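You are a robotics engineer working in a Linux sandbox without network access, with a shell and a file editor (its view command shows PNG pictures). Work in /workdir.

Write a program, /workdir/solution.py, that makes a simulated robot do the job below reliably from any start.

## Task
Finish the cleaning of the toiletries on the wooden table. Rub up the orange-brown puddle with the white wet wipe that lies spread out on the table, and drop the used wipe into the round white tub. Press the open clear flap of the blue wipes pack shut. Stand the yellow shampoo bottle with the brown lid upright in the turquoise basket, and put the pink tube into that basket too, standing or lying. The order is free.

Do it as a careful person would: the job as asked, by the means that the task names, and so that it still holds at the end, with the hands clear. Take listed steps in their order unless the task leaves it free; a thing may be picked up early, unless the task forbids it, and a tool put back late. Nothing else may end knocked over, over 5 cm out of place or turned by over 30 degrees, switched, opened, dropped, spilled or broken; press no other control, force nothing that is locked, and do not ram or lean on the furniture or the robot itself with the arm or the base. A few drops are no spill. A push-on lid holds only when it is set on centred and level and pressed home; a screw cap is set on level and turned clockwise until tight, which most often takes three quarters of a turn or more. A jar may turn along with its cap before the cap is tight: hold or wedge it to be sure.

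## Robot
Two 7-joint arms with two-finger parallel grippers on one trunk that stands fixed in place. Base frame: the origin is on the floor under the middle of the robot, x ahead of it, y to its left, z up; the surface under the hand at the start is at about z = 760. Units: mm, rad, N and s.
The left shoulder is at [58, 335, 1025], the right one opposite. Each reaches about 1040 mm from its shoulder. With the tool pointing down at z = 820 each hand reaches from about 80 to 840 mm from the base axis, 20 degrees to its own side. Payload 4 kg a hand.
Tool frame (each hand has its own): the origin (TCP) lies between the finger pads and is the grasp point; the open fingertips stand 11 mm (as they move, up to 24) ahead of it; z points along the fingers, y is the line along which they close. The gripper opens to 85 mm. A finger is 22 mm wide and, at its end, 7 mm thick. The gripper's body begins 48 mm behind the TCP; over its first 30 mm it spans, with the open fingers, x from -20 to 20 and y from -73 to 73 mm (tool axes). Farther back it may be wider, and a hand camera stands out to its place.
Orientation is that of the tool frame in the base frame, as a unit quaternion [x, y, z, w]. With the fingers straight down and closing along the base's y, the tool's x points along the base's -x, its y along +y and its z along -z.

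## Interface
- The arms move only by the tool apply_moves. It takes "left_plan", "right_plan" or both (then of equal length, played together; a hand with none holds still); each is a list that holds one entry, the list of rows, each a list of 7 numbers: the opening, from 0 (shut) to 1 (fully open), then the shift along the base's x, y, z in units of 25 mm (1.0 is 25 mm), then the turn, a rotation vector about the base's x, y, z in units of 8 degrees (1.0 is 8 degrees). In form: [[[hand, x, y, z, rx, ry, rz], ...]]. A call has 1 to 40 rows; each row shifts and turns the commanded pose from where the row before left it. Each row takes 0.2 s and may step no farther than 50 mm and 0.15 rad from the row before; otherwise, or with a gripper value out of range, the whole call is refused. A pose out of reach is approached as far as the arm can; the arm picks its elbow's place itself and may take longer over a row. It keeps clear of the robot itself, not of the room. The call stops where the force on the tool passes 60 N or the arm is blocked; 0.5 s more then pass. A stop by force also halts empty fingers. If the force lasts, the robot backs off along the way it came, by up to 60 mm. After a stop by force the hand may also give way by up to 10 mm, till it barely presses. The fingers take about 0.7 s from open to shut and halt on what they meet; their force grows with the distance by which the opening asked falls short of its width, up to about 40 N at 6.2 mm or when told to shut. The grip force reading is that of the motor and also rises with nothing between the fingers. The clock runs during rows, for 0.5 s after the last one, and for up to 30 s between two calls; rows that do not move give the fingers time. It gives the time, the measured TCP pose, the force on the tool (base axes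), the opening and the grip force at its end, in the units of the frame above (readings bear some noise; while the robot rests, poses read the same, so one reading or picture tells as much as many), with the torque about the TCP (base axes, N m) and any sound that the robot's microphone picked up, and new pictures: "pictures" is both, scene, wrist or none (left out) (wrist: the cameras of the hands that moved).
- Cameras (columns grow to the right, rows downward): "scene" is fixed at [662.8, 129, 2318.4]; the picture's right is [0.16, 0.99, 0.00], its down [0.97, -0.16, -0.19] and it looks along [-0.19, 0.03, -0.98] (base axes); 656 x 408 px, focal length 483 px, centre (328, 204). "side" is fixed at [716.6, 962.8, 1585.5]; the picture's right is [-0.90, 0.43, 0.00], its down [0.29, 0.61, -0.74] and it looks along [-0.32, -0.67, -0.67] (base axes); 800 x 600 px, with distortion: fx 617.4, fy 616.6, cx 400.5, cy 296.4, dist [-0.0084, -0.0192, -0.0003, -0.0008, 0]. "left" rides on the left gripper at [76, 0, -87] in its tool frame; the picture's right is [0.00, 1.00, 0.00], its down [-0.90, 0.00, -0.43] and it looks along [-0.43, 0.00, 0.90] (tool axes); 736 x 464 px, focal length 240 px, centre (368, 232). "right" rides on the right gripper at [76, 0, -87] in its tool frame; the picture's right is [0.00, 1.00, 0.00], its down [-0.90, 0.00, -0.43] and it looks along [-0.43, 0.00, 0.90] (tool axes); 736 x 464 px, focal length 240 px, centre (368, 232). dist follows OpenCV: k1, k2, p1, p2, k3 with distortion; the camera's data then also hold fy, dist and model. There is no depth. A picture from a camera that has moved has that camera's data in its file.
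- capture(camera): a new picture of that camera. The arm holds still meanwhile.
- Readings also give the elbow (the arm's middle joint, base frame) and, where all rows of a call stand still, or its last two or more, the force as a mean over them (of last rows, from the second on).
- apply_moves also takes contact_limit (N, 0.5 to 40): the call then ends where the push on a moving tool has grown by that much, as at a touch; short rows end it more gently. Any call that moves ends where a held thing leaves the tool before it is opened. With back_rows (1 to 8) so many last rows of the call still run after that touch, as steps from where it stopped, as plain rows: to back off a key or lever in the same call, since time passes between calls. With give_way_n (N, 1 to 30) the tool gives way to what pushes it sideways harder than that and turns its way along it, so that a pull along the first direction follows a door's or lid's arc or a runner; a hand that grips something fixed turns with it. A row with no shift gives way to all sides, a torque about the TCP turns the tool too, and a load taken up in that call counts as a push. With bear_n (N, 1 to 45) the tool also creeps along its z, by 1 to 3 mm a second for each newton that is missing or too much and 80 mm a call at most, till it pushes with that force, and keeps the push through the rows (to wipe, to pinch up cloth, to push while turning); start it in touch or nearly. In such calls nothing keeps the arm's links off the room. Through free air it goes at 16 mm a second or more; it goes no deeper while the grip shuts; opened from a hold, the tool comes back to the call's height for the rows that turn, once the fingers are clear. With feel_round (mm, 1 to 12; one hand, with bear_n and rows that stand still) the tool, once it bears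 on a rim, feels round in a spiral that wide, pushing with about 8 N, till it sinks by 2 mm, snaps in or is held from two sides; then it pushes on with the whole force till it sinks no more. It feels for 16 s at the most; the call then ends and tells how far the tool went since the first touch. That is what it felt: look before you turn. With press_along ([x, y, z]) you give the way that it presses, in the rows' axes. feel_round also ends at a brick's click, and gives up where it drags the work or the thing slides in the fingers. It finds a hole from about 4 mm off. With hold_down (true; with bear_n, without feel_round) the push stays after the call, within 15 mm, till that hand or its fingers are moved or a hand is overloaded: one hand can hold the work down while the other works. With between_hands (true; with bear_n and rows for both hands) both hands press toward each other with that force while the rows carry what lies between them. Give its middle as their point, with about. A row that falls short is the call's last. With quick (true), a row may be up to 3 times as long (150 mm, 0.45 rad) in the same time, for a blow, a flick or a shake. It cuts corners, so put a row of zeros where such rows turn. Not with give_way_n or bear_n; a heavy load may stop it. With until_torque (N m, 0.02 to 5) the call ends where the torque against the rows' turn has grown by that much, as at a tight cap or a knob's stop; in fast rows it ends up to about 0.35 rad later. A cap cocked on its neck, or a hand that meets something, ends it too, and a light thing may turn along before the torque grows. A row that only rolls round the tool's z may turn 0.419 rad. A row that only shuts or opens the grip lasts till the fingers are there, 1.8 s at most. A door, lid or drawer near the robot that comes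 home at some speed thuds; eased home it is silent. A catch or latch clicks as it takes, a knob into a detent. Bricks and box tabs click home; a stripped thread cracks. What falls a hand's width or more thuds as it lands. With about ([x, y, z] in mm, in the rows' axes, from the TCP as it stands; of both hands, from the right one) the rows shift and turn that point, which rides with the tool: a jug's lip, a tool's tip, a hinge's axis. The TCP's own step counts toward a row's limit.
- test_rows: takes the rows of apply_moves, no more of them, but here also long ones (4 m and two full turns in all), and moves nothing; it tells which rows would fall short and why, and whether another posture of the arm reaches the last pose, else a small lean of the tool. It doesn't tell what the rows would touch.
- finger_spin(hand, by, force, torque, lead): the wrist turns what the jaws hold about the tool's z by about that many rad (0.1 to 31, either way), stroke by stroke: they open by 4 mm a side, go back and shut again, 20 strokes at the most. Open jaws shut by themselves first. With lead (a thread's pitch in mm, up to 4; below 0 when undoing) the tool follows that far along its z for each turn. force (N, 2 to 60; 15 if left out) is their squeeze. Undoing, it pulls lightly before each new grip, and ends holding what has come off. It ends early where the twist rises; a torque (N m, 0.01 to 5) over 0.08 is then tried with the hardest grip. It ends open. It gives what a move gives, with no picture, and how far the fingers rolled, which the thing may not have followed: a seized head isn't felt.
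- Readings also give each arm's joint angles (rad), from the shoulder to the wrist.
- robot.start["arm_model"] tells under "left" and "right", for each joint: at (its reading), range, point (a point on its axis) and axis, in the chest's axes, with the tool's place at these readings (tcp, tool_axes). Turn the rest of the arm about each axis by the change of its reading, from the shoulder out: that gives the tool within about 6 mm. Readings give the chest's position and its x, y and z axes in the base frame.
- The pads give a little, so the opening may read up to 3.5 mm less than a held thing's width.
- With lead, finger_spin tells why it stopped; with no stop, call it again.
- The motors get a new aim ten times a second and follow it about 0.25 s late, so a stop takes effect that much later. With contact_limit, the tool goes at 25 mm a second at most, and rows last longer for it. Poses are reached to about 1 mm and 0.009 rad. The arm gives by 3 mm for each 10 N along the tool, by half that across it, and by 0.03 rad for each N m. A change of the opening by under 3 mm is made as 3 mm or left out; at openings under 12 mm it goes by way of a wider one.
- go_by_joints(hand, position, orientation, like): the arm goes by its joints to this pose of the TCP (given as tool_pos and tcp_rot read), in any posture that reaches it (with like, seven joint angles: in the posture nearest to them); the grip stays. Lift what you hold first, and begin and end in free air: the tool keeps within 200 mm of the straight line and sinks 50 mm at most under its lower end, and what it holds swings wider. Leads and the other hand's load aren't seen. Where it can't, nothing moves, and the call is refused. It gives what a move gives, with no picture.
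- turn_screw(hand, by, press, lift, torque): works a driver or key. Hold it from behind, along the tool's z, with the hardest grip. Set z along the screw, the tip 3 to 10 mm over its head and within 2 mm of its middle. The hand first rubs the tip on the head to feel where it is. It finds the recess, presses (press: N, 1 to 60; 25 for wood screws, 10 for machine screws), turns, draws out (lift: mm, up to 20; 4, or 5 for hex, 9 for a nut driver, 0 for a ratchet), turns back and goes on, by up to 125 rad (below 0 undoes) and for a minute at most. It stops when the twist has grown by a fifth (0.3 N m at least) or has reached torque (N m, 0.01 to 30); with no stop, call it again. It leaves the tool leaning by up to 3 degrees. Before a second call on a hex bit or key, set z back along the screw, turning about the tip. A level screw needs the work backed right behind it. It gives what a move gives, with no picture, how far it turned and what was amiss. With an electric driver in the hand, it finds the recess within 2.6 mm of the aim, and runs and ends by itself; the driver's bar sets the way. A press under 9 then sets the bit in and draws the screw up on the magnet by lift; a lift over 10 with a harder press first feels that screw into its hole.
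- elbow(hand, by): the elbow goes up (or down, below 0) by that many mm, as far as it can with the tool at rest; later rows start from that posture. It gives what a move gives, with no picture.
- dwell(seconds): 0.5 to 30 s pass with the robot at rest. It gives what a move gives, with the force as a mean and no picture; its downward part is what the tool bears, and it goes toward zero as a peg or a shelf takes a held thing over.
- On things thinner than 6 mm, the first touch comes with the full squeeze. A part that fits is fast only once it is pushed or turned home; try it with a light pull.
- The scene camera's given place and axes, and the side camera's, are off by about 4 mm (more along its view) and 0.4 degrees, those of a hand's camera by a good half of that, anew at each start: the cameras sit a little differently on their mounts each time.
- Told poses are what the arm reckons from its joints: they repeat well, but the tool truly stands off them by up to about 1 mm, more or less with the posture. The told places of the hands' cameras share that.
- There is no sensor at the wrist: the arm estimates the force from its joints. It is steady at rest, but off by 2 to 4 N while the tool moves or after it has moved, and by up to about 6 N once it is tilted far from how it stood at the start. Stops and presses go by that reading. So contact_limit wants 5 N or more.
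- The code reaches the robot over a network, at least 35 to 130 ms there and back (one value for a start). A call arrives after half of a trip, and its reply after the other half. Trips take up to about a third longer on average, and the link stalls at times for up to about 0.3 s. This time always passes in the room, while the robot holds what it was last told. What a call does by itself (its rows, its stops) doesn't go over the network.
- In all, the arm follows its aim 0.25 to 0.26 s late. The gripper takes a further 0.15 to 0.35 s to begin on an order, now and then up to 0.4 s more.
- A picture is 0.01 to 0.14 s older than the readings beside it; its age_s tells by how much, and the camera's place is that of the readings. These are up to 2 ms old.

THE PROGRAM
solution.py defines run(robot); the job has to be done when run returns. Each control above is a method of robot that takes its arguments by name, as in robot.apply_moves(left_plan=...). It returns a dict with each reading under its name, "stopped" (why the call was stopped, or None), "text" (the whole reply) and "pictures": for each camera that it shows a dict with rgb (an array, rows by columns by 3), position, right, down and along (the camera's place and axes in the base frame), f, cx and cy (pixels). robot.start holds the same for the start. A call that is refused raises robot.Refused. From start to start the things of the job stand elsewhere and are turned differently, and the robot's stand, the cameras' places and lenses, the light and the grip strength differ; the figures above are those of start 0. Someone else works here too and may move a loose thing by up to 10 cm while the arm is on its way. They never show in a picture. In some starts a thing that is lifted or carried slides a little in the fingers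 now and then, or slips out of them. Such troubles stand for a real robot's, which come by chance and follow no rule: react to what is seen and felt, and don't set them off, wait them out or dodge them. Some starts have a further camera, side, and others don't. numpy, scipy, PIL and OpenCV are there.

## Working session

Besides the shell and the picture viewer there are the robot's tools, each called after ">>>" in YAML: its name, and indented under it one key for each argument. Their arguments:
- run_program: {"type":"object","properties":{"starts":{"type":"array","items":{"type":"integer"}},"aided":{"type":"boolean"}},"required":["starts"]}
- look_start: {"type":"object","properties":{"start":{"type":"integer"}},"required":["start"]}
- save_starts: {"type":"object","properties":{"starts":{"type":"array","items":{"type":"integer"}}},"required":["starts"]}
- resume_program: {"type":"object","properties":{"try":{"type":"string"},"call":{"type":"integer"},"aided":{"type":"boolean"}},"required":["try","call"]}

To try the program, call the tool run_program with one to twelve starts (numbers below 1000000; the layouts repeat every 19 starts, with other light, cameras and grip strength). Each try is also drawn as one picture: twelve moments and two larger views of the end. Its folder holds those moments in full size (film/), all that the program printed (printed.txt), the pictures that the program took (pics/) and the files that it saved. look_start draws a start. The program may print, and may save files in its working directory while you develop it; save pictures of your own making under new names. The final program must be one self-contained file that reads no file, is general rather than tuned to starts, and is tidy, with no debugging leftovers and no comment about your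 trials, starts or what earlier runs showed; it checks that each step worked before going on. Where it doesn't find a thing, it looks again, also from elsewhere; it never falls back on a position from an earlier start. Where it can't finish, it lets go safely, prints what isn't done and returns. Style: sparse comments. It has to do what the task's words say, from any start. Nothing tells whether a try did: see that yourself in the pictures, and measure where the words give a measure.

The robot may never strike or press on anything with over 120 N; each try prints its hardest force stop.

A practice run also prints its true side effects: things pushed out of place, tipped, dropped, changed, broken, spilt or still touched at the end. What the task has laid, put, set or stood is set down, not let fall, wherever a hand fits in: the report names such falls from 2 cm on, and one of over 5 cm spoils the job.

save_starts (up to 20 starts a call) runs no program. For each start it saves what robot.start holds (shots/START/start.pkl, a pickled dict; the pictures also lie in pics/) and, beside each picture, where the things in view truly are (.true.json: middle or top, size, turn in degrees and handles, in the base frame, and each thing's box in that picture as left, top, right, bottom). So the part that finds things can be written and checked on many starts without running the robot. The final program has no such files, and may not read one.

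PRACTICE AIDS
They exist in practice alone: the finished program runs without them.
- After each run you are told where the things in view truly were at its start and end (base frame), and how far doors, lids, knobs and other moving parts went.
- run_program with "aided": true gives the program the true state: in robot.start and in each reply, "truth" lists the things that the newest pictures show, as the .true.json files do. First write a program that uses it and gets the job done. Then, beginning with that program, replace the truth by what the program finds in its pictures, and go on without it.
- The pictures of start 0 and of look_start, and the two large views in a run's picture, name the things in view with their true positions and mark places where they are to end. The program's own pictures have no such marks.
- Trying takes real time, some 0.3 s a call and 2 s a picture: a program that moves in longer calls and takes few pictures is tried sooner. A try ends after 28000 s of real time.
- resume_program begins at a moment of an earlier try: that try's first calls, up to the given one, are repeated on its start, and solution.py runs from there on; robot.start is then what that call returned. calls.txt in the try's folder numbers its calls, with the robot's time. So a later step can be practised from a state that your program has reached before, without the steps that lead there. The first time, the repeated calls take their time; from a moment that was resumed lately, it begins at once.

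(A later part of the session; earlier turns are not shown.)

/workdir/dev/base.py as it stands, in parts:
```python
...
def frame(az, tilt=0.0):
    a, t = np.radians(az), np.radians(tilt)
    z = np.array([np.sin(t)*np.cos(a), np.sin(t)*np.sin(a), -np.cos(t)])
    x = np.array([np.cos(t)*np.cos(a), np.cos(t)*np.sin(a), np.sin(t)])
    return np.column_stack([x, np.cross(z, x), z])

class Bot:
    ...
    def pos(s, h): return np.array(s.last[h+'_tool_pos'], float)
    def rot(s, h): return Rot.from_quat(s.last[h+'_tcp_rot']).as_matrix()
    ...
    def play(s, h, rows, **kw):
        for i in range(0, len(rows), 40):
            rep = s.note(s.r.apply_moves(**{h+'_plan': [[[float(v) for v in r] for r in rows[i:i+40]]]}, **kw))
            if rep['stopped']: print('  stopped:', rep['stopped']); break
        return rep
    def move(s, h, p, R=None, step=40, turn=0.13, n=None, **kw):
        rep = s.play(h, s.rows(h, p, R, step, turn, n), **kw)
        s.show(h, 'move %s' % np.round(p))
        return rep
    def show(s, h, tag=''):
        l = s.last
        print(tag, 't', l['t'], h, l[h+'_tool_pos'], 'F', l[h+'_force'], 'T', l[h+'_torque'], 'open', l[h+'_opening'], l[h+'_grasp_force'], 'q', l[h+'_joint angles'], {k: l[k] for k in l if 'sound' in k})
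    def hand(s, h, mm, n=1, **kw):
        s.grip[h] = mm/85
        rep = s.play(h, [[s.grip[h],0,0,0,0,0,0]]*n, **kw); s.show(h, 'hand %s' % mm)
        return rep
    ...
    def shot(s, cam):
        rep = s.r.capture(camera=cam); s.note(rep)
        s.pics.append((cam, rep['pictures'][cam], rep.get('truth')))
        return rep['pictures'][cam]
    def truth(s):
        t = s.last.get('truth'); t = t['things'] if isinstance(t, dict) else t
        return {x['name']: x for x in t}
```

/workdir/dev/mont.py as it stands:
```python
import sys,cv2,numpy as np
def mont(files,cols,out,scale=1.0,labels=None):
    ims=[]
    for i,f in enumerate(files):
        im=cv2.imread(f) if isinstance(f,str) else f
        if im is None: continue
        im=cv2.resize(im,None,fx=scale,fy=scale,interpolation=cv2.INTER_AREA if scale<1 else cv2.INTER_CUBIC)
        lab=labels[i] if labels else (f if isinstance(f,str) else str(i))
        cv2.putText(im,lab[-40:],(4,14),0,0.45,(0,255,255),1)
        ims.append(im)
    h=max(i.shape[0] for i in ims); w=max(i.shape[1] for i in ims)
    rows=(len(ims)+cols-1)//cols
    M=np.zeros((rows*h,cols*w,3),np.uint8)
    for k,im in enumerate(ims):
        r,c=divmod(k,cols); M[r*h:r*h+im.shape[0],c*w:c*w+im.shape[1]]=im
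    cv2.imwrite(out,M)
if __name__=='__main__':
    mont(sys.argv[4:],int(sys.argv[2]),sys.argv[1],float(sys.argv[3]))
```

View /workdir/dev/m1.png

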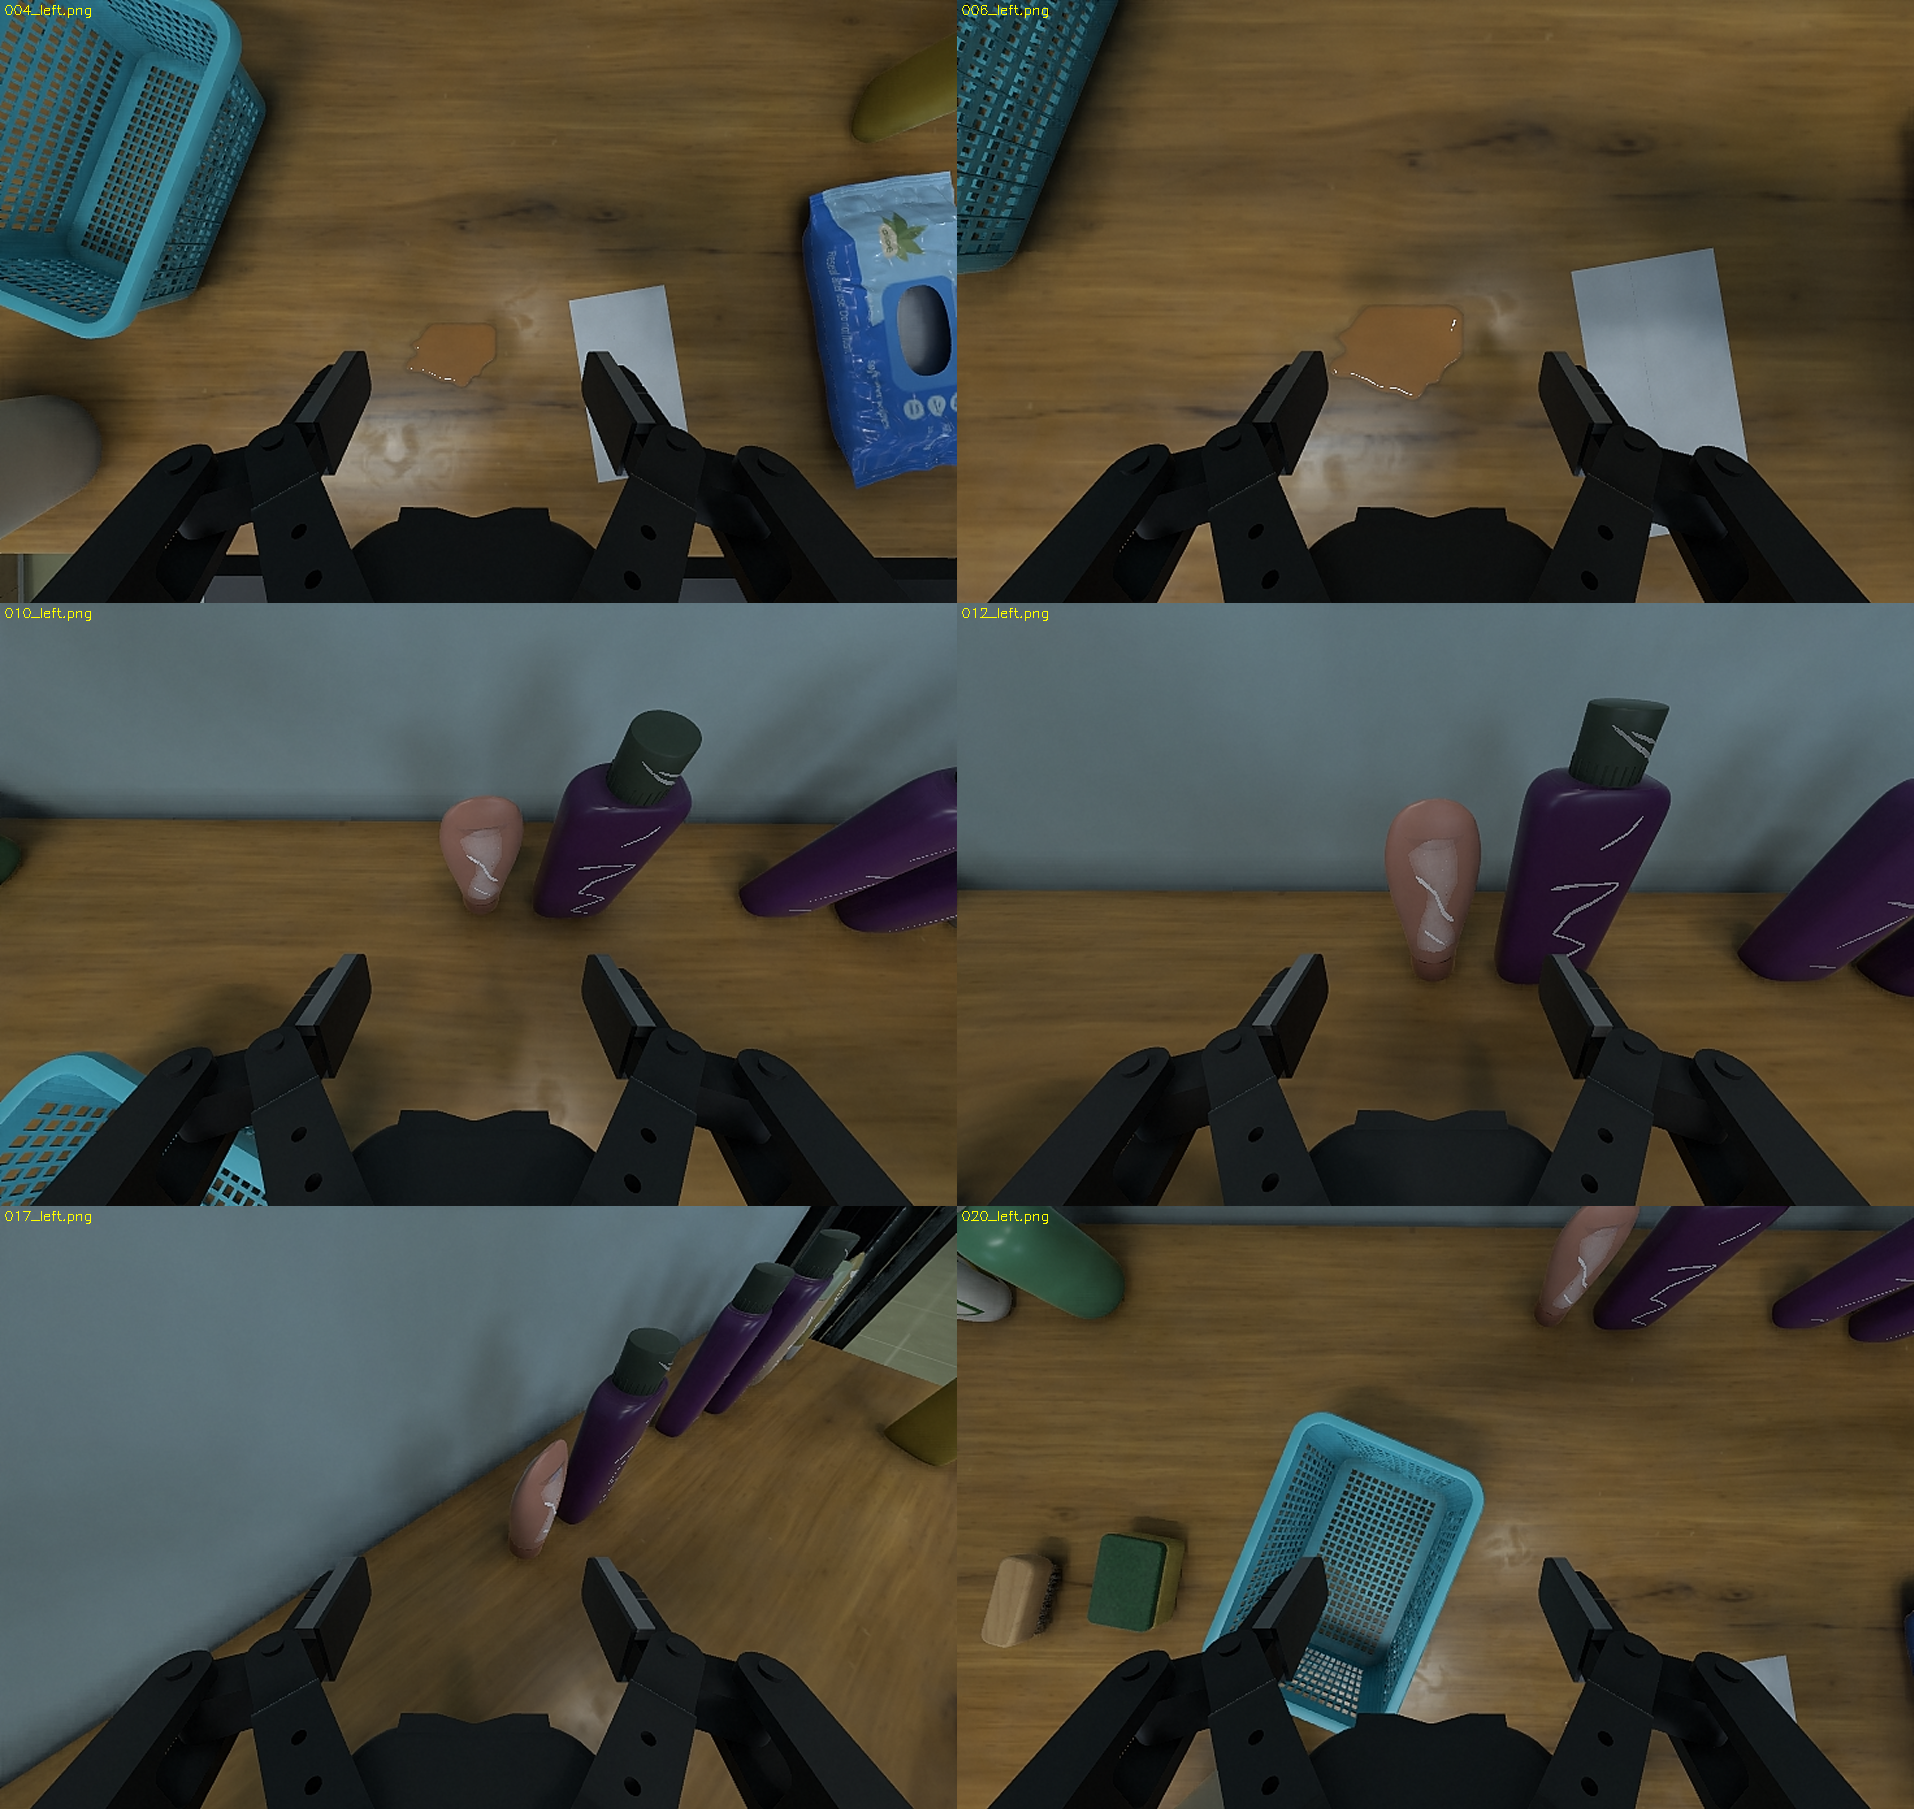

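View /workdir/dev/m2.png

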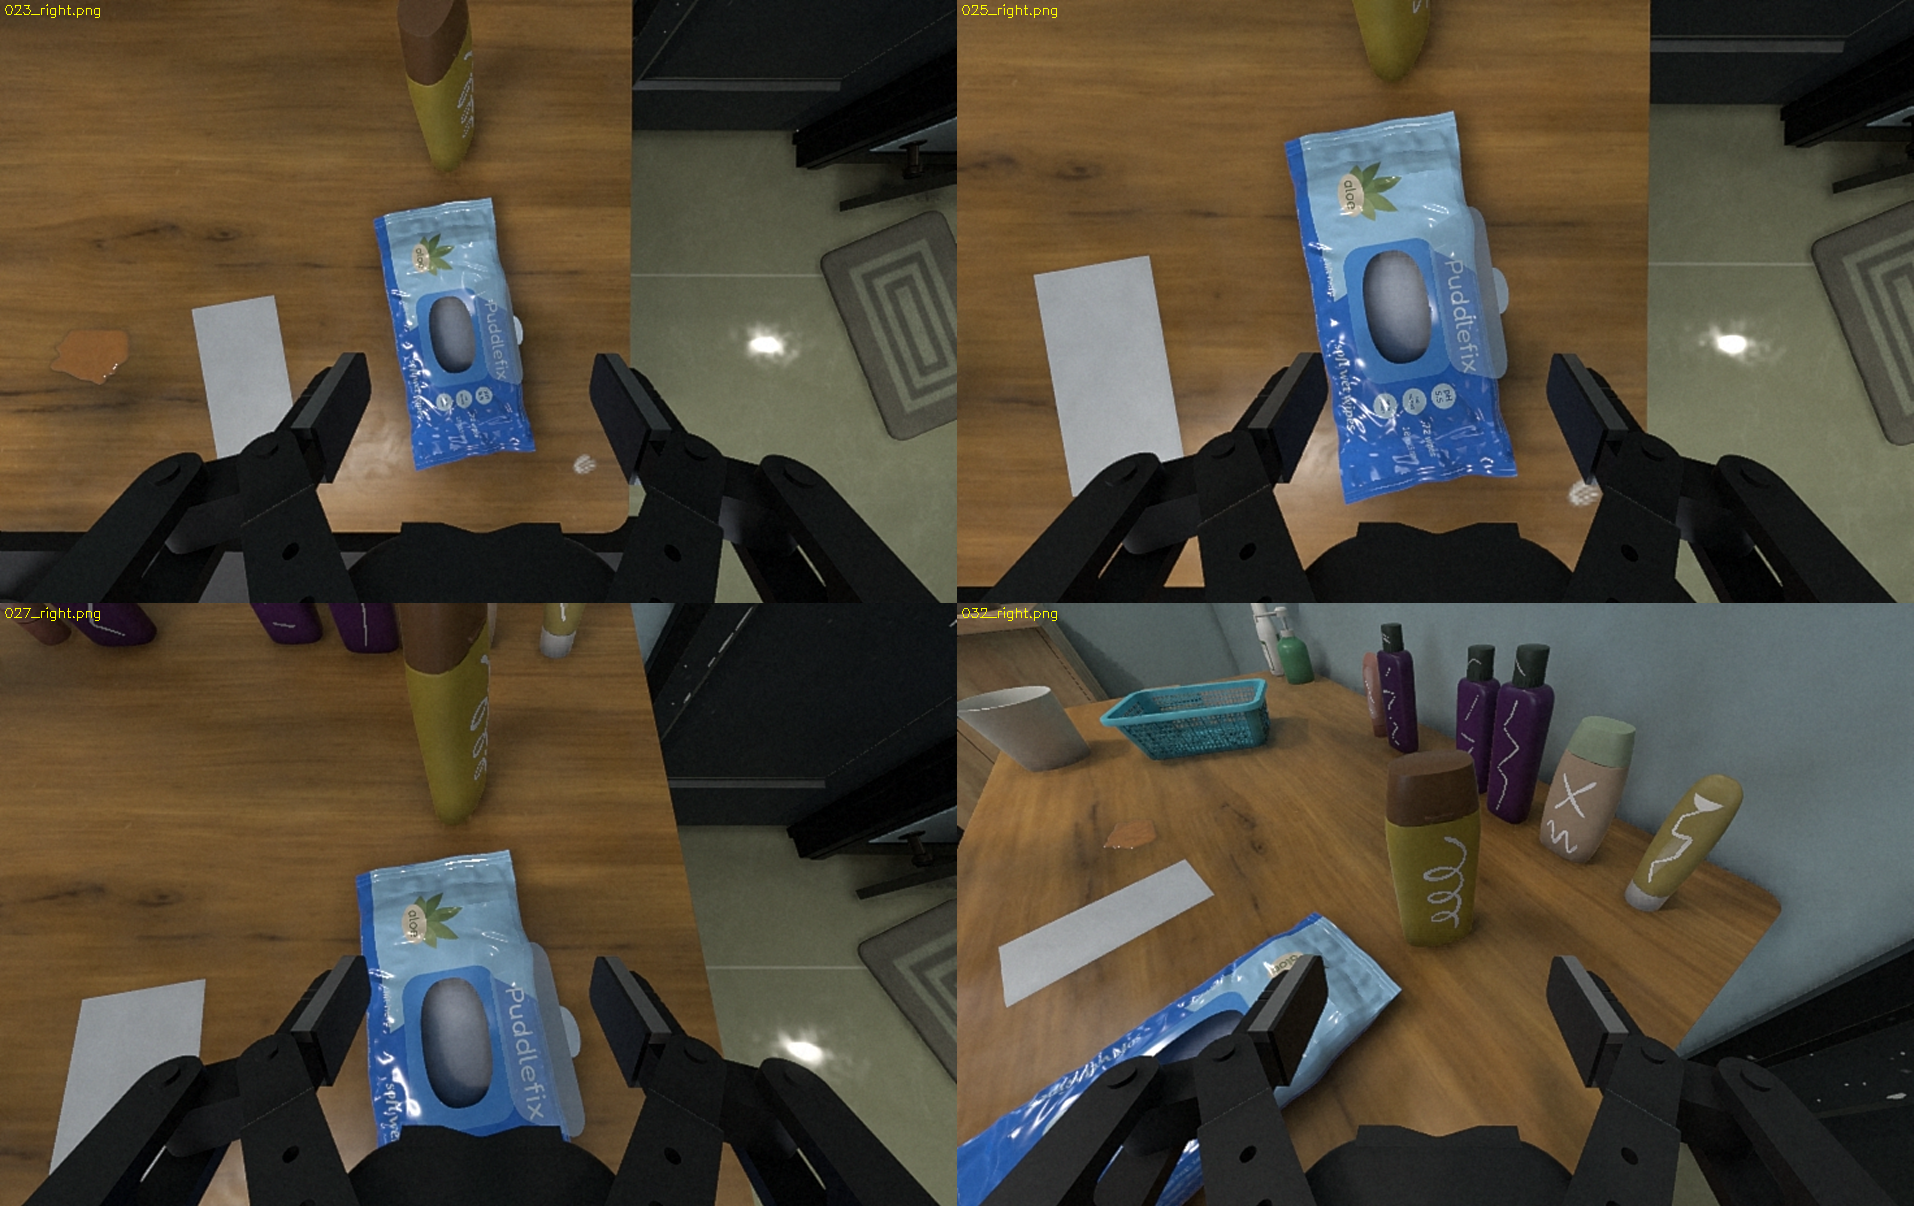

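```bash
cd /workdir; cat > dev/e2.py <<'E'
def run(robot):
    b = Bot(robot)
    T = b.truth()
    def wipe(tag):
        b.shot('scene'); print(tag, b.truth().get('wet wipe'))
    c = np.array(T['wet wipe']['centre'])
    b.move('right', [400, -350, 1100])
    R = frame(100, 0)
    b.grip['left'] = 60/85
    b.move('left', [c[0], c[1], 900], R)
    b.move('left', [c[0], c[1], 795], R)
    b.move('left', [c[0], c[1], 760], R, step=4, contact_limit=6); print(b.last['text'][:400])
    b.shot('left')
    rep = b.play('left', [[60/85,0,0,0,0,0,0]]*3+[[0,0,0,0,0,0,0]]*4, bear_n=8); b.grip['left']=0; b.show('left','pinched'); print(rep['text'][:600])
    b.shot('left'); wipe('pinched')
    b.move('left', [c[0], c[1], 900], R, step=20); b.shot('left'); b.shot('side'); wipe('lifted')
    p = np.array([395, 185])
    b.move('left', [*p, 900], R, step=20)
    b.move('left', [*p, 800], R, step=20)
    b.move('left', [*p, 760], R, step=4, contact_limit=6); b.shot('left'); b.shot('side'); wipe('down')
    rows = [[0,0,0,0,0,0,0]]*2
    for d,n in (((0,1),2),((0,-1),4),((0,1),2)):
        rows += [[0,d[0]*0.8,d[1]*0.8,0,0,0,0]]*n
    rep = b.play('left', rows, bear_n=8); b.show('left','rubbed'); print(rep['text'][:600])
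    b.shot('left'); b.shot('side'); wipe('rubbed')
    b.move('left', [*p, 900], R, step=20)
    b.move('left', [p[0]+100, p[1], 900], R, step=20); b.shot('left'); b.shot('side'); wipe('up')
    pickle.dump(b.pics, open('pics.pkl','wb'))
E
cat dev/base.py dev/e2.py > solution.py
```

```text
(no output)
```

>>> run_program:
  starts: [0]
  aided: true

```text
start 0: the program ran to its end; ended at 28 s after 27 calls; force stops 0; side effects: wipe is still touched; picture: runs/003_start0/film.png
truly, at the start (base frame, mm): wet wipe middle [371.0, 25.0, 761.0], its own corners [[451.0, 91.0, 760.0], [273.0, 61.0, 760.0], [280.0, 24.0, 761.0], [457.0, 54.0, 761.0]], 66% lying open; waste tub middle [305.0, 598.0, 813.0], turned 102.0 degrees; wipes pack flap middle [434.0, -246.0, 823.0], turned to 120.0 degrees (shut 0.0, open 176.0); shampoo bottle middle [636.0, -201.0, 833.0], turned -23.0 degrees; basket top [569.0, 480.0, 764.0], turned -22.0 degrees; face wash tube middle [854.0, 272.0, 833.0], turned -82.0 degrees; plastic basket middle [569.0, 480.0, 800.0], turned -22.0 degrees; shampoo bottle lid middle [636.0, -201.0, 915.0], turned to -0.0 degrees (shut 0.0, open 150.0); wipes pack middle [427.0, -204.0, 778.0], turned -170.0 degrees; bottle cap middle [840.0, -97.0, 932.0], turned -90.0 degrees; bottle cap middle [854.0, -9.0, 920.0], turned -88.0 degrees
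truly, at the end (base frame, mm): wet wipe middle [483.0, 182.0, 858.0], its own corners [[514.0, 210.0, 822.0], [488.0, 216.0, 817.0], [463.0, 196.0, 820.0], [487.0, 199.0, 822.0]], 13% lying open; waste tub middle [305.0, 598.0, 813.0], turned 102.0 degrees; wipes pack flap middle [434.0, -246.0, 823.0], turned to 120.0 degrees (shut 0.0, open 176.0); shampoo bottle middle [636.0, -201.0, 833.0], turned -23.0 degrees; basket top [569.0, 480.0, 764.0], turned -22.0 degrees; face wash tube middle [854.0, 272.0, 833.0], turned -82.0 degrees; plastic basket middle [569.0, 480.0, 800.0], turned -22.0 degrees; shampoo bottle lid middle [636.0, -201.0, 915.0], turned to -0.0 degrees (shut 0.0, open 150.0); wipes pack middle [427.0, -204.0, 778.0], turned -170.0 degrees; bottle cap middle [852.0, 188.0, 924.0], turned -87.0 degrees; wide lotion bottle middle [852.0, 188.0, 842.0], turned -87.0 degrees; tube cap middle [854.0, 272.0, 771.0], turned -82.0 degrees; bottle cap middle [854.0, -9.0, 920.0], turned -88.0 degrees; slim lotion bottle middle [854.0, -9.0, 840.0], turned -88.0 degrees
truly, parts that move: wipes pack flap turns from 0 (shut) to 176 (open) degrees: 120 at the start, 120 to 120 on the way, 120 at the end; shampoo bottle lid turns from 0 (shut) to 150 (open) degrees: -0 at the start, -0 to -0 on the way, -0 at the end
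0] t 19.1 left [394.5, 185.6, 799.9] F [-0.4, 0.6, 0.4] T [-0.03, -0.12, -0.02] open 2.4 40.0 q [-0.393, 1.182, -1.459, 2.087, 1.281, 1.292, 2.908] {}
  stopped: stopped in row 6 (left hand): the force on the tool changed by as much as was asked; the commanded pose now lies on the row's line, as far along as the tool got
move [395 185 760] t 20.8 left [394.9, 185.8, 785.7] F [-0.3, 0.0, 3.0] T [0.18, -0.22, 0.02] open 2.4 40.3 q [-0.384, 1.203, -1.428, 2.096, 1.316, 1.272, 2.892] {}
down {'name': 'wet wipe', 'centre': [395.0, 185.0, 765.0], 'corners': [[455.0, 154.0, 761.0], [440.0, 246.0, 760.0], [356.0, 230.0, 772.0], [339.0, 140.0, 771.0]], 'top_z': 786.0, 'own_corners': [[440.0, 246.0, 760.0], [373.0, 221.0, 760.0], [336.0, 196.0, 776.0], [445.0, 209.0, 761.0]], 'lies_open': 0.38}
rubbed t 23.8 left [395.8, 183.5, 785.4] F [-0.6, -3.0, 6.1] T [-0.02, -0.12, 0.04] open 2.4 40.2 q [-0.38, 1.182, -1.405, 2.093, 1.307, 1.241, 2.897] {}
t: 23.8
left_tool_pos: [395.8, 183.5, 785.4]
left_tcp_rot: [0.641, 0.767, 0.001, 0.003]
left_force: [-0.6, -3.0, 6.1]
left_torque: [-0.02, -0.12, 0.04]
left_opening: 2.4
left_grasp_force: 40.2
left_joint angles: [-0.38, 1.182, -1.405, 2.093, 1.307, 1.241, 2.897]
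left_elbow: [414.9, 484.0, 1189.9]
right_tool_pos: [399.8, -349.5, 1100.3]
right_tcp_rot: [0.001, 1.0, 0.0, 0.001]
right_force: [1.1, 3.3, -0.2]
right_torque: [-0.62, 0.19, 0.07]
right_opening: 85.1
right_grasp_force: 0.1
right_joint angles: [-0.929, 0.152, -1.002, 1.593, 0.127, 1.466, 3.06]
right_elbow: [87.9, -381.9, 1442.1]
left joi
rubbed {'name': 'wet wipe', 'centre': [395.0, 182.0, 764.0], 'corners': [[454.0, 148.0, 760.0], [444.0, 241.0, 760.0], [362.0, 228.0, 766.0], [343.0, 135.0, 769.0]], 'top_z': 785.0, 'own_corners': [[444.0, 241.0, 760.0], [368.0, 195.0, 760.0], [335.0, 191.0, 770.0], [448.0, 204.0, 761.0]], 'lies_open': 0.38}
move [395 185 900] t 26.2 left [394.8, 186.8, 897.5] F [-0.3, -0.2, 0.5] T [0.14, -0.19, 0.03] open 2.4 40.2 q [-0.449, 1.03, -1.642, 1.969, 1.044, 1.435, 3.032] {}
move [495 185 900] t 28.0 left [484.0, 183.8, 898.7] F [-0.7, 0.4, -0.3] T [-0.15, -0.09, -0.12] open 2.4 40.0 q [-0.276, 1.506, -2.066, 1.702, 1.428, 2.051, 3.056] {}
up {'name': 'wet wipe', 'centre': [484.0, 182.0, 858.0], 'corners': [[514.0, 213.0, 830.0], [478.0, 232.0, 857.0], [460.0, 140.0, 823.0], [501.0, 144.0, 823.0]], 'top_z': 893.0, 'own_corners': [[514.0, 211.0, 822.0], [489.0, 215.0, 818.0], [463.0, 196.0, 820.0], [487.0, 199.0, 822.0]], 'lies_open': 0.13}
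```

```bash
cd /workdir/runs/003_start0; grep -E '^(move|pinched|lifted|  stop|down)' printed.txt | cut -c1-330 | head -14; ls pics | grep png | tr '\n' ' '; cd pics; python3 - <<'E'
import sys,glob,cv2
sys.path.insert(0,'/workdir/dev')
from mont import mont
L=sorted(glob.glob('*_left.png'))[1:]; S=sorted(glob.glob('*_side.png'))[1:]
ims=[cv2.imread(f)[60:400,120:620] for f in L]+[cv2.resize(cv2.imread(f)[210:380,250:500],None,fx=2,fy=2) for f in S]
mont(ims,4,'/workdir/dev/m1.png',1,L+S)
E
```

```text
move [ 400 -350 1100] t 2.8 right [399.8, -349.5, 1100.3] F [-0.5, 4.0, 1.1] T [-0.75, 0.13, 0.09] open 85.1 0.0 q [-0.932, 0.152, -1.005, 1.593, 0.127, 1.466, 3.06] {}
move [371.  25. 900.] t 5.6 left [370.7, 25.1, 899.9] F [-0.5, 0.5, 1.1] T [-0.06, -0.1, 0.02] open 60.5 0.1 q [0.052, 0.857, -1.285, 1.738, 0.869, 1.25, 2.974] {}
move [371.  25. 795.] t 6.8 left [371.5, 24.8, 795.4] F [-0.3, 0.6, 1.5] T [-0.19, -0.17, 0.06] open 60.5 0.1 q [0.117, 0.995, -1.117, 1.854, 1.063, 1.038, 2.845] {}
  stopped: stopped in row 6 (left hand): the force on the tool changed by as much as was asked; the commanded pose now lies on the row's line, as far along as the tool got
move [371.  25. 760.] t 8.6 left [370.8, 24.7, 780.3] F [0.1, 0.6, 3.6] T [0.0, 0.07, 0.04] open 60.5 0.2 q [0.131, 1.016, -1.091, 1.864, 1.094, 1.011, 2.822] {}
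pinched t 12.4 left [371.8, 24.7, 785.5] F [0.7, -1.4, 7.7] T [0.15, 0.04, -0.07] open 2.4 39.2 q [0.126, 1.007, -1.098, 1.862, 1.086, 1.016, 2.827] {}
pinched {'name': 'wet wipe', 'centre': [373.0, 25.0, 764.0], 'corners': [[440.0, -2.0, 765.0], [419.0, 88.0, 760.0], [303.0, 65.0, 764.0], [318.0, -22.0, 773.0]], 'top_z': 782.0, 'own_corners': [[419.0, 88.0, 760.0], [303.0, 65.0, 764.0], [311.0, 32.0, 761.0], [426.0, 53.0, 762.0]], 'lies_open': 0.43}
move [371.  25. 900.] t 14.6 left [370.8, 26.4, 897.3] F [-1.0, 0.0, 0.2] T [-0.01, -0.02, -0.1] open 2.4 39.7 q [0.054, 0.848, -1.267, 1.744, 0.859, 1.232, 2.985] {}
lifted {'name': 'wet wipe', 'centre': [373.0, 26.0, 856.0], 'corners': [[414.0, -3.0, 822.0], [416.0, 81.0, 838.0], [348.0, 71.0, 813.0], [338.0, -18.0, 825.0]], 'top_z': 893.0, 'own_corners': [[416.0, 81.0, 838.0], [348.0, 71.0, 813.0], [343.0, 38.0, 820.0], [404.0, 50.0, 826.0]], 'lies_open': 0.23}
move [395 185 900] t 17.4 left [394.9, 183.6, 899.5] F [-0.3, 0.0, 0.1] T [-0.07, -0.2, 0.17] open 2.4 39.4 q [-0.445, 1.035, -1.649, 1.96, 1.04, 1.44, 3.039] {}
move [395 185 800] t 19.1 left [394.5, 185.6, 799.9] F [-0.4, 0.6, 0.4] T [-0.03, -0.12, -0.02] open 2.4 40.0 q [-0.393, 1.182, -1.459, 2.087, 1.281, 1.292, 2.908] {}
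  stopped: stopped in row 6 (left hand): the force on the tool changed by as much as was asked; the commanded pose now lies on the row's line, as far along as the tool got
move [395 185 760] t 20.8 left [394.9, 185.8, 785.7] F [-0.3, 0.0, 3.0] T [0.18, -0.22, 0.02] open 2.4 40.3 q [-0.384, 1.203, -1.428, 2.096, 1.316, 1.272, 2.892] {}
down {'name': 'wet wipe', 'centre': [395.0, 185.0, 765.0], 'corners': [[455.0, 154.0, 761.0], [440.0, 246.0, 760.0], [356.0, 230.0, 772.0], [339.0, 140.0, 771.0]], 'top_z': 786.0, 'own_corners': [[440.0, 246.0, 760.0], [373.0, 221.0, 760.0], [336.0, 196.0, 776.0], [445.0, 209.0, 761.0]], 'lies_open': 0.38}
000_left.png 000_right.png 000_scene.png 000_side.png 006_left.png 009_left.png 010_scene.png 012_left.png 013_side.png 014_scene.png 019_left.png 020_side.png 021_scene.png 023_left.png 024_side.png 025_scene.png 028_left.png 029_side.png 030_scene.png 
```

View /workdir/dev/m1.png

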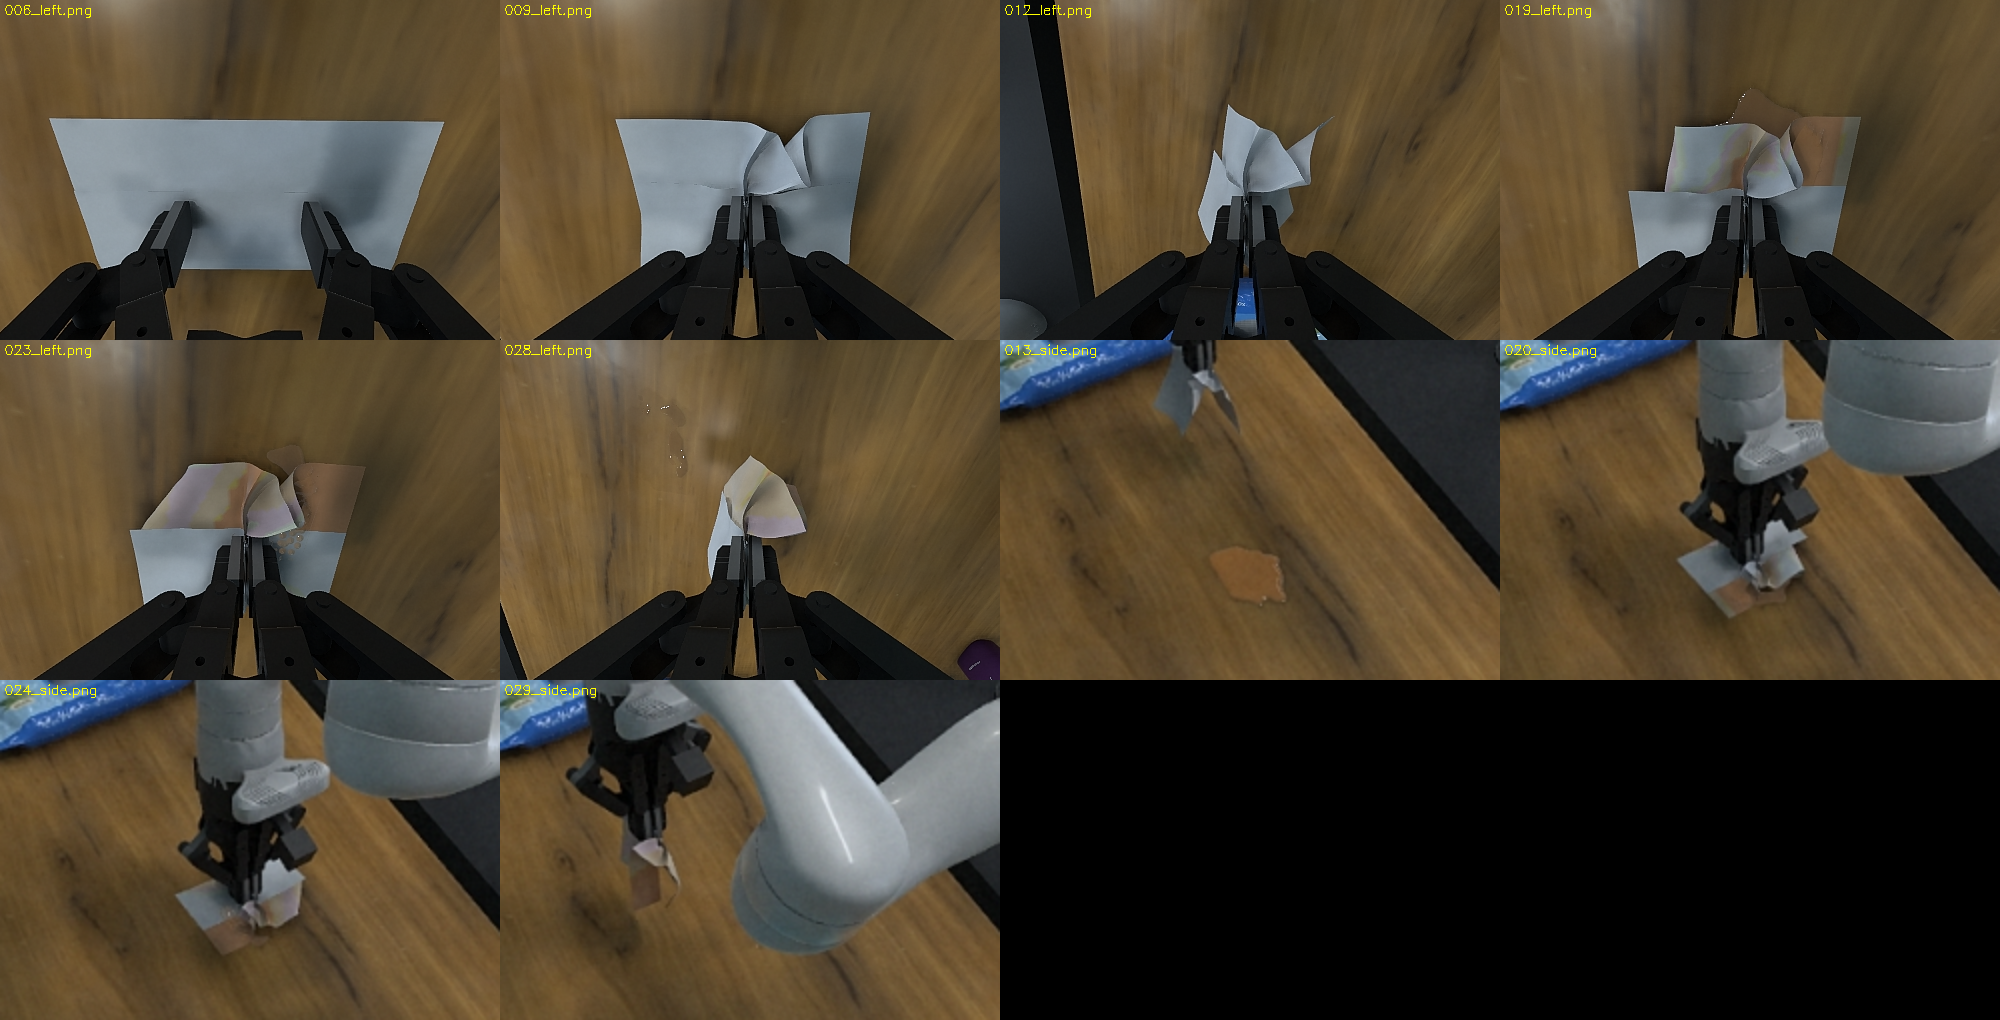

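```bash
cd /workdir; cat > dev/e3.py <<'E'
def run(robot):
    b = Bot(robot)
    T = b.truth()
    def turn(h, p, az0, az1, tilt0=0, tilt1=0, n=24):
        p0 = b.pos(h); R0 = b.rot(h); rows=[]
        for k in range(1, n+1):
            R = frame(az0+(az1-az0)*k/n, tilt0+(tilt1-tilt0)*k/n)
            rows.append([b.grip[h], *((np.array(p)-p0)/n/25), *(np.degrees(Rot.from_matrix(R@R0.T).as_rotvec())/8)]); R0=R
        b.play(h, rows); b.show(h,'turn')
    turn('right', [560,-130,1000], 180, 360)
    turn('left', [560,100,1030], 180, 270, 0, 75, n=16)
    b.shot('left')
    turn('right', [560,-130,1000], 0, -90, n=12)
    b.shot('left')
    b.hand('right', 55); b.shot('left')
    b.hand('right', 0); b.shot('left')
    turn('left', [450,300,1100], 270, 360, 75, 0, n=16)
    f = T['wipes pack flap']
    P = np.array(f['pivot']); ax = np.array(f['axis']); ax/=np.linalg.norm(ax)
    u = np.cross([0,0,1], ax)
    az = np.degrees(np.arctan2(ax[1], ax[0]))
    R = frame(az, 0)
    def at(s, h): return P + u*s + [0,0,h+24]
    b.move('right', at(-60, 160), R)
    b.move('right', at(-60, 35), R, step=25); b.shot('right')
    for s,h in ((-10,35),(10,35),(30,28),(45,15)):
        b.move('right', at(s,h), R, step=8); b.shot('right'); print(b.truth()['wipes pack flap'], b.truth()['wipes pack']['centre'])
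    rep=b.move('right', at(50,-8), R, step=3, contact_limit=6); print(rep['text'][:200], [l for l in rep['text'].split('\n') if 'sound' in l or 'click' in l])
    b.shot('right'); print(b.truth()['wipes pack flap'])
    for F in (10,20,35):
        rep = b.play('right', [[0,0,0,0,0,0,0]]*5, bear_n=F); b.show('right','bear'); print([k for k in rep.keys() if 'left' not in k and 'right' not in k],[l for l in rep['text'].split('\n') if 'sound' in l or 'click' in l])
        b.shot('right'); print(b.truth()['wipes pack flap'])
    b.move('right', at(50,120), R); b.hand('right',85); b.shot('right'); print(b.truth()['wipes pack flap'])
    pickle.dump(b.pics, open('pics.pkl','wb'))
E
cat dev/base.py dev/e3.py > solution.py
```

```text
(no output)
```

>>> run_program:
  starts: [0]
  aided: true

```text
start 0: the program crashed; ended at 7 s after 4 calls; force stops 0; side effects: none; picture: runs/004_start0/film.png
truly, at the start (base frame, mm): wet wipe middle [371.0, 25.0, 761.0], its own corners [[451.0, 91.0, 760.0], [273.0, 61.0, 760.0], [280.0, 24.0, 761.0], [457.0, 54.0, 761.0]], 66% lying open; waste tub middle [305.0, 598.0, 813.0], turned 102.0 degrees; wipes pack flap middle [434.0, -246.0, 823.0], turned to 120.0 degrees (shut 0.0, open 176.0); shampoo bottle middle [636.0, -201.0, 833.0], turned -23.0 degrees; basket top [569.0, 480.0, 764.0], turned -22.0 degrees; face wash tube middle [854.0, 272.0, 833.0], turned -82.0 degrees; plastic basket middle [569.0, 480.0, 800.0], turned -22.0 degrees; shampoo bottle lid middle [636.0, -201.0, 915.0], turned to -0.0 degrees (shut 0.0, open 150.0); wipes pack middle [427.0, -204.0, 778.0], turned -170.0 degrees; bottle cap middle [840.0, -97.0, 932.0], turned -90.0 degrees; bottle cap middle [854.0,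 -9.0, 920.0], turned -88.0 degrees
truly, at the end (base frame, mm): wet wipe middle [371.0, 25.0, 761.0], its own corners [[451.0, 91.0, 760.0], [273.0, 61.0, 760.0], [280.0, 24.0, 761.0], [457.0, 54.0, 761.0]], 66% lying open; waste tub middle [305.0, 598.0, 813.0], turned 102.0 degrees; wipes pack flap middle [434.0, -246.0, 823.0], turned to 120.0 degrees (shut 0.0, open 176.0); shampoo bottle middle [636.0, -201.0, 833.0], turned -23.0 degrees; basket top [569.0, 480.0, 764.0], turned -22.0 degrees; face wash tube middle [854.0, 272.0, 833.0], turned -82.0 degrees; plastic basket middle [569.0, 480.0, 800.0], turned -22.0 degrees; shampoo bottle lid middle [636.0, -201.0, 915.0], turned to -0.0 degrees (shut 0.0, open 150.0); wipes pack middle [427.0, -204.0, 778.0], turned -170.0 degrees; bottle cap middle [852.0, 188.0, 924.0], turned -87.0 degrees; bottle cap middle [854.0, -9.0, 920.0], turned -88.0 degrees; bottle cap middle [840.0, -97.0, 932.0], turned -90.0 degrees; wide lotion bottle middle [852.0, 188.0, 842.0], turned -87.0 degrees; slim lotion bottle middle [854.0, -9.0, 840.0], turned -88.0 degrees; tall lotion bottle middle [840.0, -97.0, 846.0], turned -90.0 degrees; body wash bottle lid middle [838.0, -198.0, 889.0], turned to -0.0 degrees (shut 0.0, open 150.0)
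truly, parts that move: wipes pack flap turns from 0 (shut) to 176 (open) degrees: 120 at the start, 120 to 120 on the way, 120 at the end; shampoo bottle lid turns from 0 (shut) to 150 (open) degrees: -0 at the start, -0 to -0 on the way, -0 at the end; body wash bottle lid turns from 0 (shut) to 150 (open) degrees: -0 at the start, -0 to -0 on the way, -0 at the end
turn t 3.1 right [494.4, -96.9, 1066.4] F [1.7, 3.8, 1.3] T [-0.76, 0.3, 0.09] open 85.1 0.1 q [-0.058, 1.087, -1.932, 1.197, 1.204, 2.049, 3.061] {}
turn t 6.9 left [559.2, 100.6, 1030.5] F [0.0, 1.8, 3.2] T [0.38, -0.18, 0.34] open 85.1 0.1 q [-0.562, 0.881, -0.728, 1.607, -0.904, 1.082, 2.159] {}
Traceback (most recent call last):
  File "solution.py", line 64, in run
    turn('right', [560,-130,1000], 0, -90, n=12)
    ~~~~^^^^^^^^^^^^^^^^^^^^^^^^^^^^^^^^^^^^^^^^
  File "solution.py", line 60, in turn
    b.play(h, rows); b.show(h,'turn')
    ~~~~~~^^^^^^^^^
  File "solution.py", line 26, in play
    rep = s.note(s.r.apply_moves(**{h+'_plan': [[[float(v) for v in r] for r in rows[i:i+40]]]}, **kw))
                 ~~~~~~~~~~~~~~~^^^^^^^^^^^^^^^^^^^^^^^^^^^^^^^^^^^^^^^^^^^^^^^^^^^^^^^^^^^^^^^^^^^^^^
Refused: row 1 steps farther than a row can; nothing moved
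```

```bash
cd /workdir; sed -i "s/turn('right', \[560,-130,1000\], 180, 360)/turn('right', [560,-130,1000], 180, 0)/; s/0, -90, n=12)/0, -90, n=13)/" dev/e3.py; cat dev/base.py dev/e3.py > solution.py
```

```text
(no output)
```

>>> run_program:
  starts: [0]
  aided: true

```text
start 0: the program ran to its end; ended at 42 s after 32 calls; force stops 0; side effects: none; picture: runs/005_start0/film.png
truly, at the start (base frame, mm): wet wipe middle [371.0, 25.0, 761.0], its own corners [[451.0, 91.0, 760.0], [273.0, 61.0, 760.0], [280.0, 24.0, 761.0], [457.0, 54.0, 761.0]], 66% lying open; waste tub middle [305.0, 598.0, 813.0], turned 102.0 degrees; wipes pack flap middle [434.0, -246.0, 823.0], turned to 120.0 degrees (shut 0.0, open 176.0); shampoo bottle middle [636.0, -201.0, 833.0], turned -23.0 degrees; basket top [569.0, 480.0, 764.0], turned -22.0 degrees; face wash tube middle [854.0, 272.0, 833.0], turned -82.0 degrees; plastic basket middle [569.0, 480.0, 800.0], turned -22.0 degrees; shampoo bottle lid middle [636.0, -201.0, 915.0], turned to -0.0 degrees (shut 0.0, open 150.0); wipes pack middle [427.0, -204.0, 778.0], turned -170.0 degrees; bottle cap middle [840.0, -97.0, 932.0], turned -90.0 degrees; bottle cap middle [854.0, -9.0, 920.0], turned -88.0 degrees
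truly, at the end (base frame, mm): wet wipe middle [371.0, 25.0, 761.0], its own corners [[451.0, 91.0, 760.0], [273.0, 61.0, 760.0], [280.0, 24.0, 761.0], [457.0, 54.0, 761.0]], 66% lying open; waste tub middle [305.0, 598.0, 813.0], turned 102.0 degrees; wipes pack flap middle [427.0, -203.0, 797.0], turned to -0.0 degrees (shut 0.0, open 176.0); shampoo bottle middle [636.0, -201.0, 833.0], turned -23.0 degrees; basket top [569.0, 480.0, 764.0], turned -22.0 degrees; face wash tube middle [854.0, 272.0, 833.0], turned -82.0 degrees; plastic basket middle [569.0, 480.0, 800.0], turned -22.0 degrees; wipes pack middle [427.0, -204.0, 778.0], turned -170.0 degrees; shampoo bottle lid middle [636.0, -201.0, 915.0], turned to -0.0 degrees (shut 0.0, open 150.0); body wash bottle lid middle [838.0, -198.0, 889.0], turned to -0.0 degrees (shut 0.0, open 150.0); bottle cap middle [840.0, -97.0, 932.0], turned -90.0 degrees; body wash bottle middle [838.0, -198.0, 821.0], turned -89.0 degrees; tall lotion bottle middle [840.0, -97.0, 846.0], turned -90.0 degrees; sun lotion tube middle [833.0, -304.0, 833.0], turned -98.0 degrees
truly, parts that move: wipes pack flap turns from 0 (shut) to 176 (open) degrees: 120 at the start, -0 to 120 on the way, -0 at the end; shampoo bottle lid turns from 0 (shut) to 150 (open) degrees: -0 at the start, -0 to -0 on the way, -0 at the end; body wash bottle lid turns from 0 (shut) to 150 (open) degrees: -0 at the start, -0 to -0 on the way, -0 at the end
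move [ 424. -183.  813.] t 33.5 right [423.5, -184.6, 823.1] F [2.2, 1.9, 1.0] T [-0.37, 0.36, -0.04] open 0.0 32.3 q [0.592, 0.531, 0.293, 2.009, -0.244, 0.639, 0.03] {}
t: 33.5
left_tool_pos: [448.8, 300.7, 1099.5]
left_tcp_rot: [1.0, 0.001, 0.001, 0.001]
left_force: [-0.3, 0.7, 0.8]
left_torque: [-0.04, -0.08, 0.01]
left_opening: 85.1
left_grasp_force: 0.0
left_join ['heard: click']
{'name': 'wipes pack flap', 'centre': [427.0, -203.0, 797.0], 'handles': [[421.0, -168.0, 797.0]], 'moves': 'turns', 'axis': [0.99, 0.17, 0.0], 'pivot': [432.0, -232.0, 797.0], 'now': -0.0, 'shut_open': [0.0, 176.0]}
bear t 35.3 right [424.0, -184.5, 821.1] F [-0.6, 1.6, 9.1] T [-0.24, 0.16, -0.01] open 0.0 29.4 q [0.586, 0.536, 0.288, 2.011, -0.25, 0.63, 0.035] {}
['stopped', 'text', 't', 'chest position', 'chest axes', 'truth', 'pictures'] []
{'name': 'wipes pack flap', 'centre': [427.0, -203.0, 797.0], 'handles': [[421.0, -168.0, 797.0]], 'moves': 'turns', 'axis': [0.99, 0.17, 0.0], 'pivot': [432.0, -232.0, 797.0], 'now': -0.0, 'shut_open': [0.0, 176.0]}
bear t 37.1 right [424.1, -184.5, 820.9] F [-3.3, 0.5, 20.1] T [-0.28, 0.22, -0.01] open 0.0 30.1 q [0.585, 0.536, 0.288, 2.011, -0.25, 0.628, 0.035] {}
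['stopped', 'text', 't', 'chest position', 'chest axes', 'truth', 'pictures'] []
{'name': 'wipes pack flap', 'centre': [427.0, -203.0, 797.0], 'handles': [[421.0, -168.0, 797.0]], 'moves': 'turns', 'axis': [0.99, 0.17, 0.0], 'pivot': [432.0, -232.0, 797.0], 'now': -0.0, 'shut_open': [0.0, 176.0]}
bear t 39.0 right [424.1, -184.6, 820.8] F [-6.4, -1.0, 34.0] T [-0.31, 0.32, -0.01] open 0.0 29.5 q [0.581, 0.536, 0.286, 2.012, -0.25, 0.625, 0.037] {}
['stopped', 'text', 't', 'chest position', 'chest axes', 'truth', 'pictures'] []
{'name': 'wipes pack flap', 'centre': [427.0, -203.0, 797.0], 'handles': [[421.0, -168.0, 797.0]], 'moves': 'turns', 'axis': [0.99, 0.17, 0.0], 'pivot': [432.0, -232.0, 797.0], 'now': -0.0, 'shut_open': [0.0, 176.0]}
move [ 424. -183.  941.] t 40.5 right [423.5, -183.6, 927.3] F [1.8, 2.3, 0.1] T [-0.56, 0.38, -0.04] open 0.0 32.2 q [0.641, 0.337, 0.342, 1.88, -0.138, 0.944, -0.07] {}
hand 85 t 42.2 right [422.7, -183.4, 926.6] F [1.9, 2.4, 1.0] T [-0.44, 0.4, -0.01] open 85.1 0.0 q [0.646, 0.34, 0.342, 1.878, -0.131, 0.948, -0.075] {}
{'name': 'wipes pack flap', 'centre': [427.0, -203.0, 797.0], 'handles': [[421.0, -168.0, 797.0]], 'moves': 'turns', 'axis': [0.99, 0.17, 0.0], 'pivot': [432.0, -232.0, 797.0], 'now': -0.0, 'shut_open': [0.0, 176.0]}
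```

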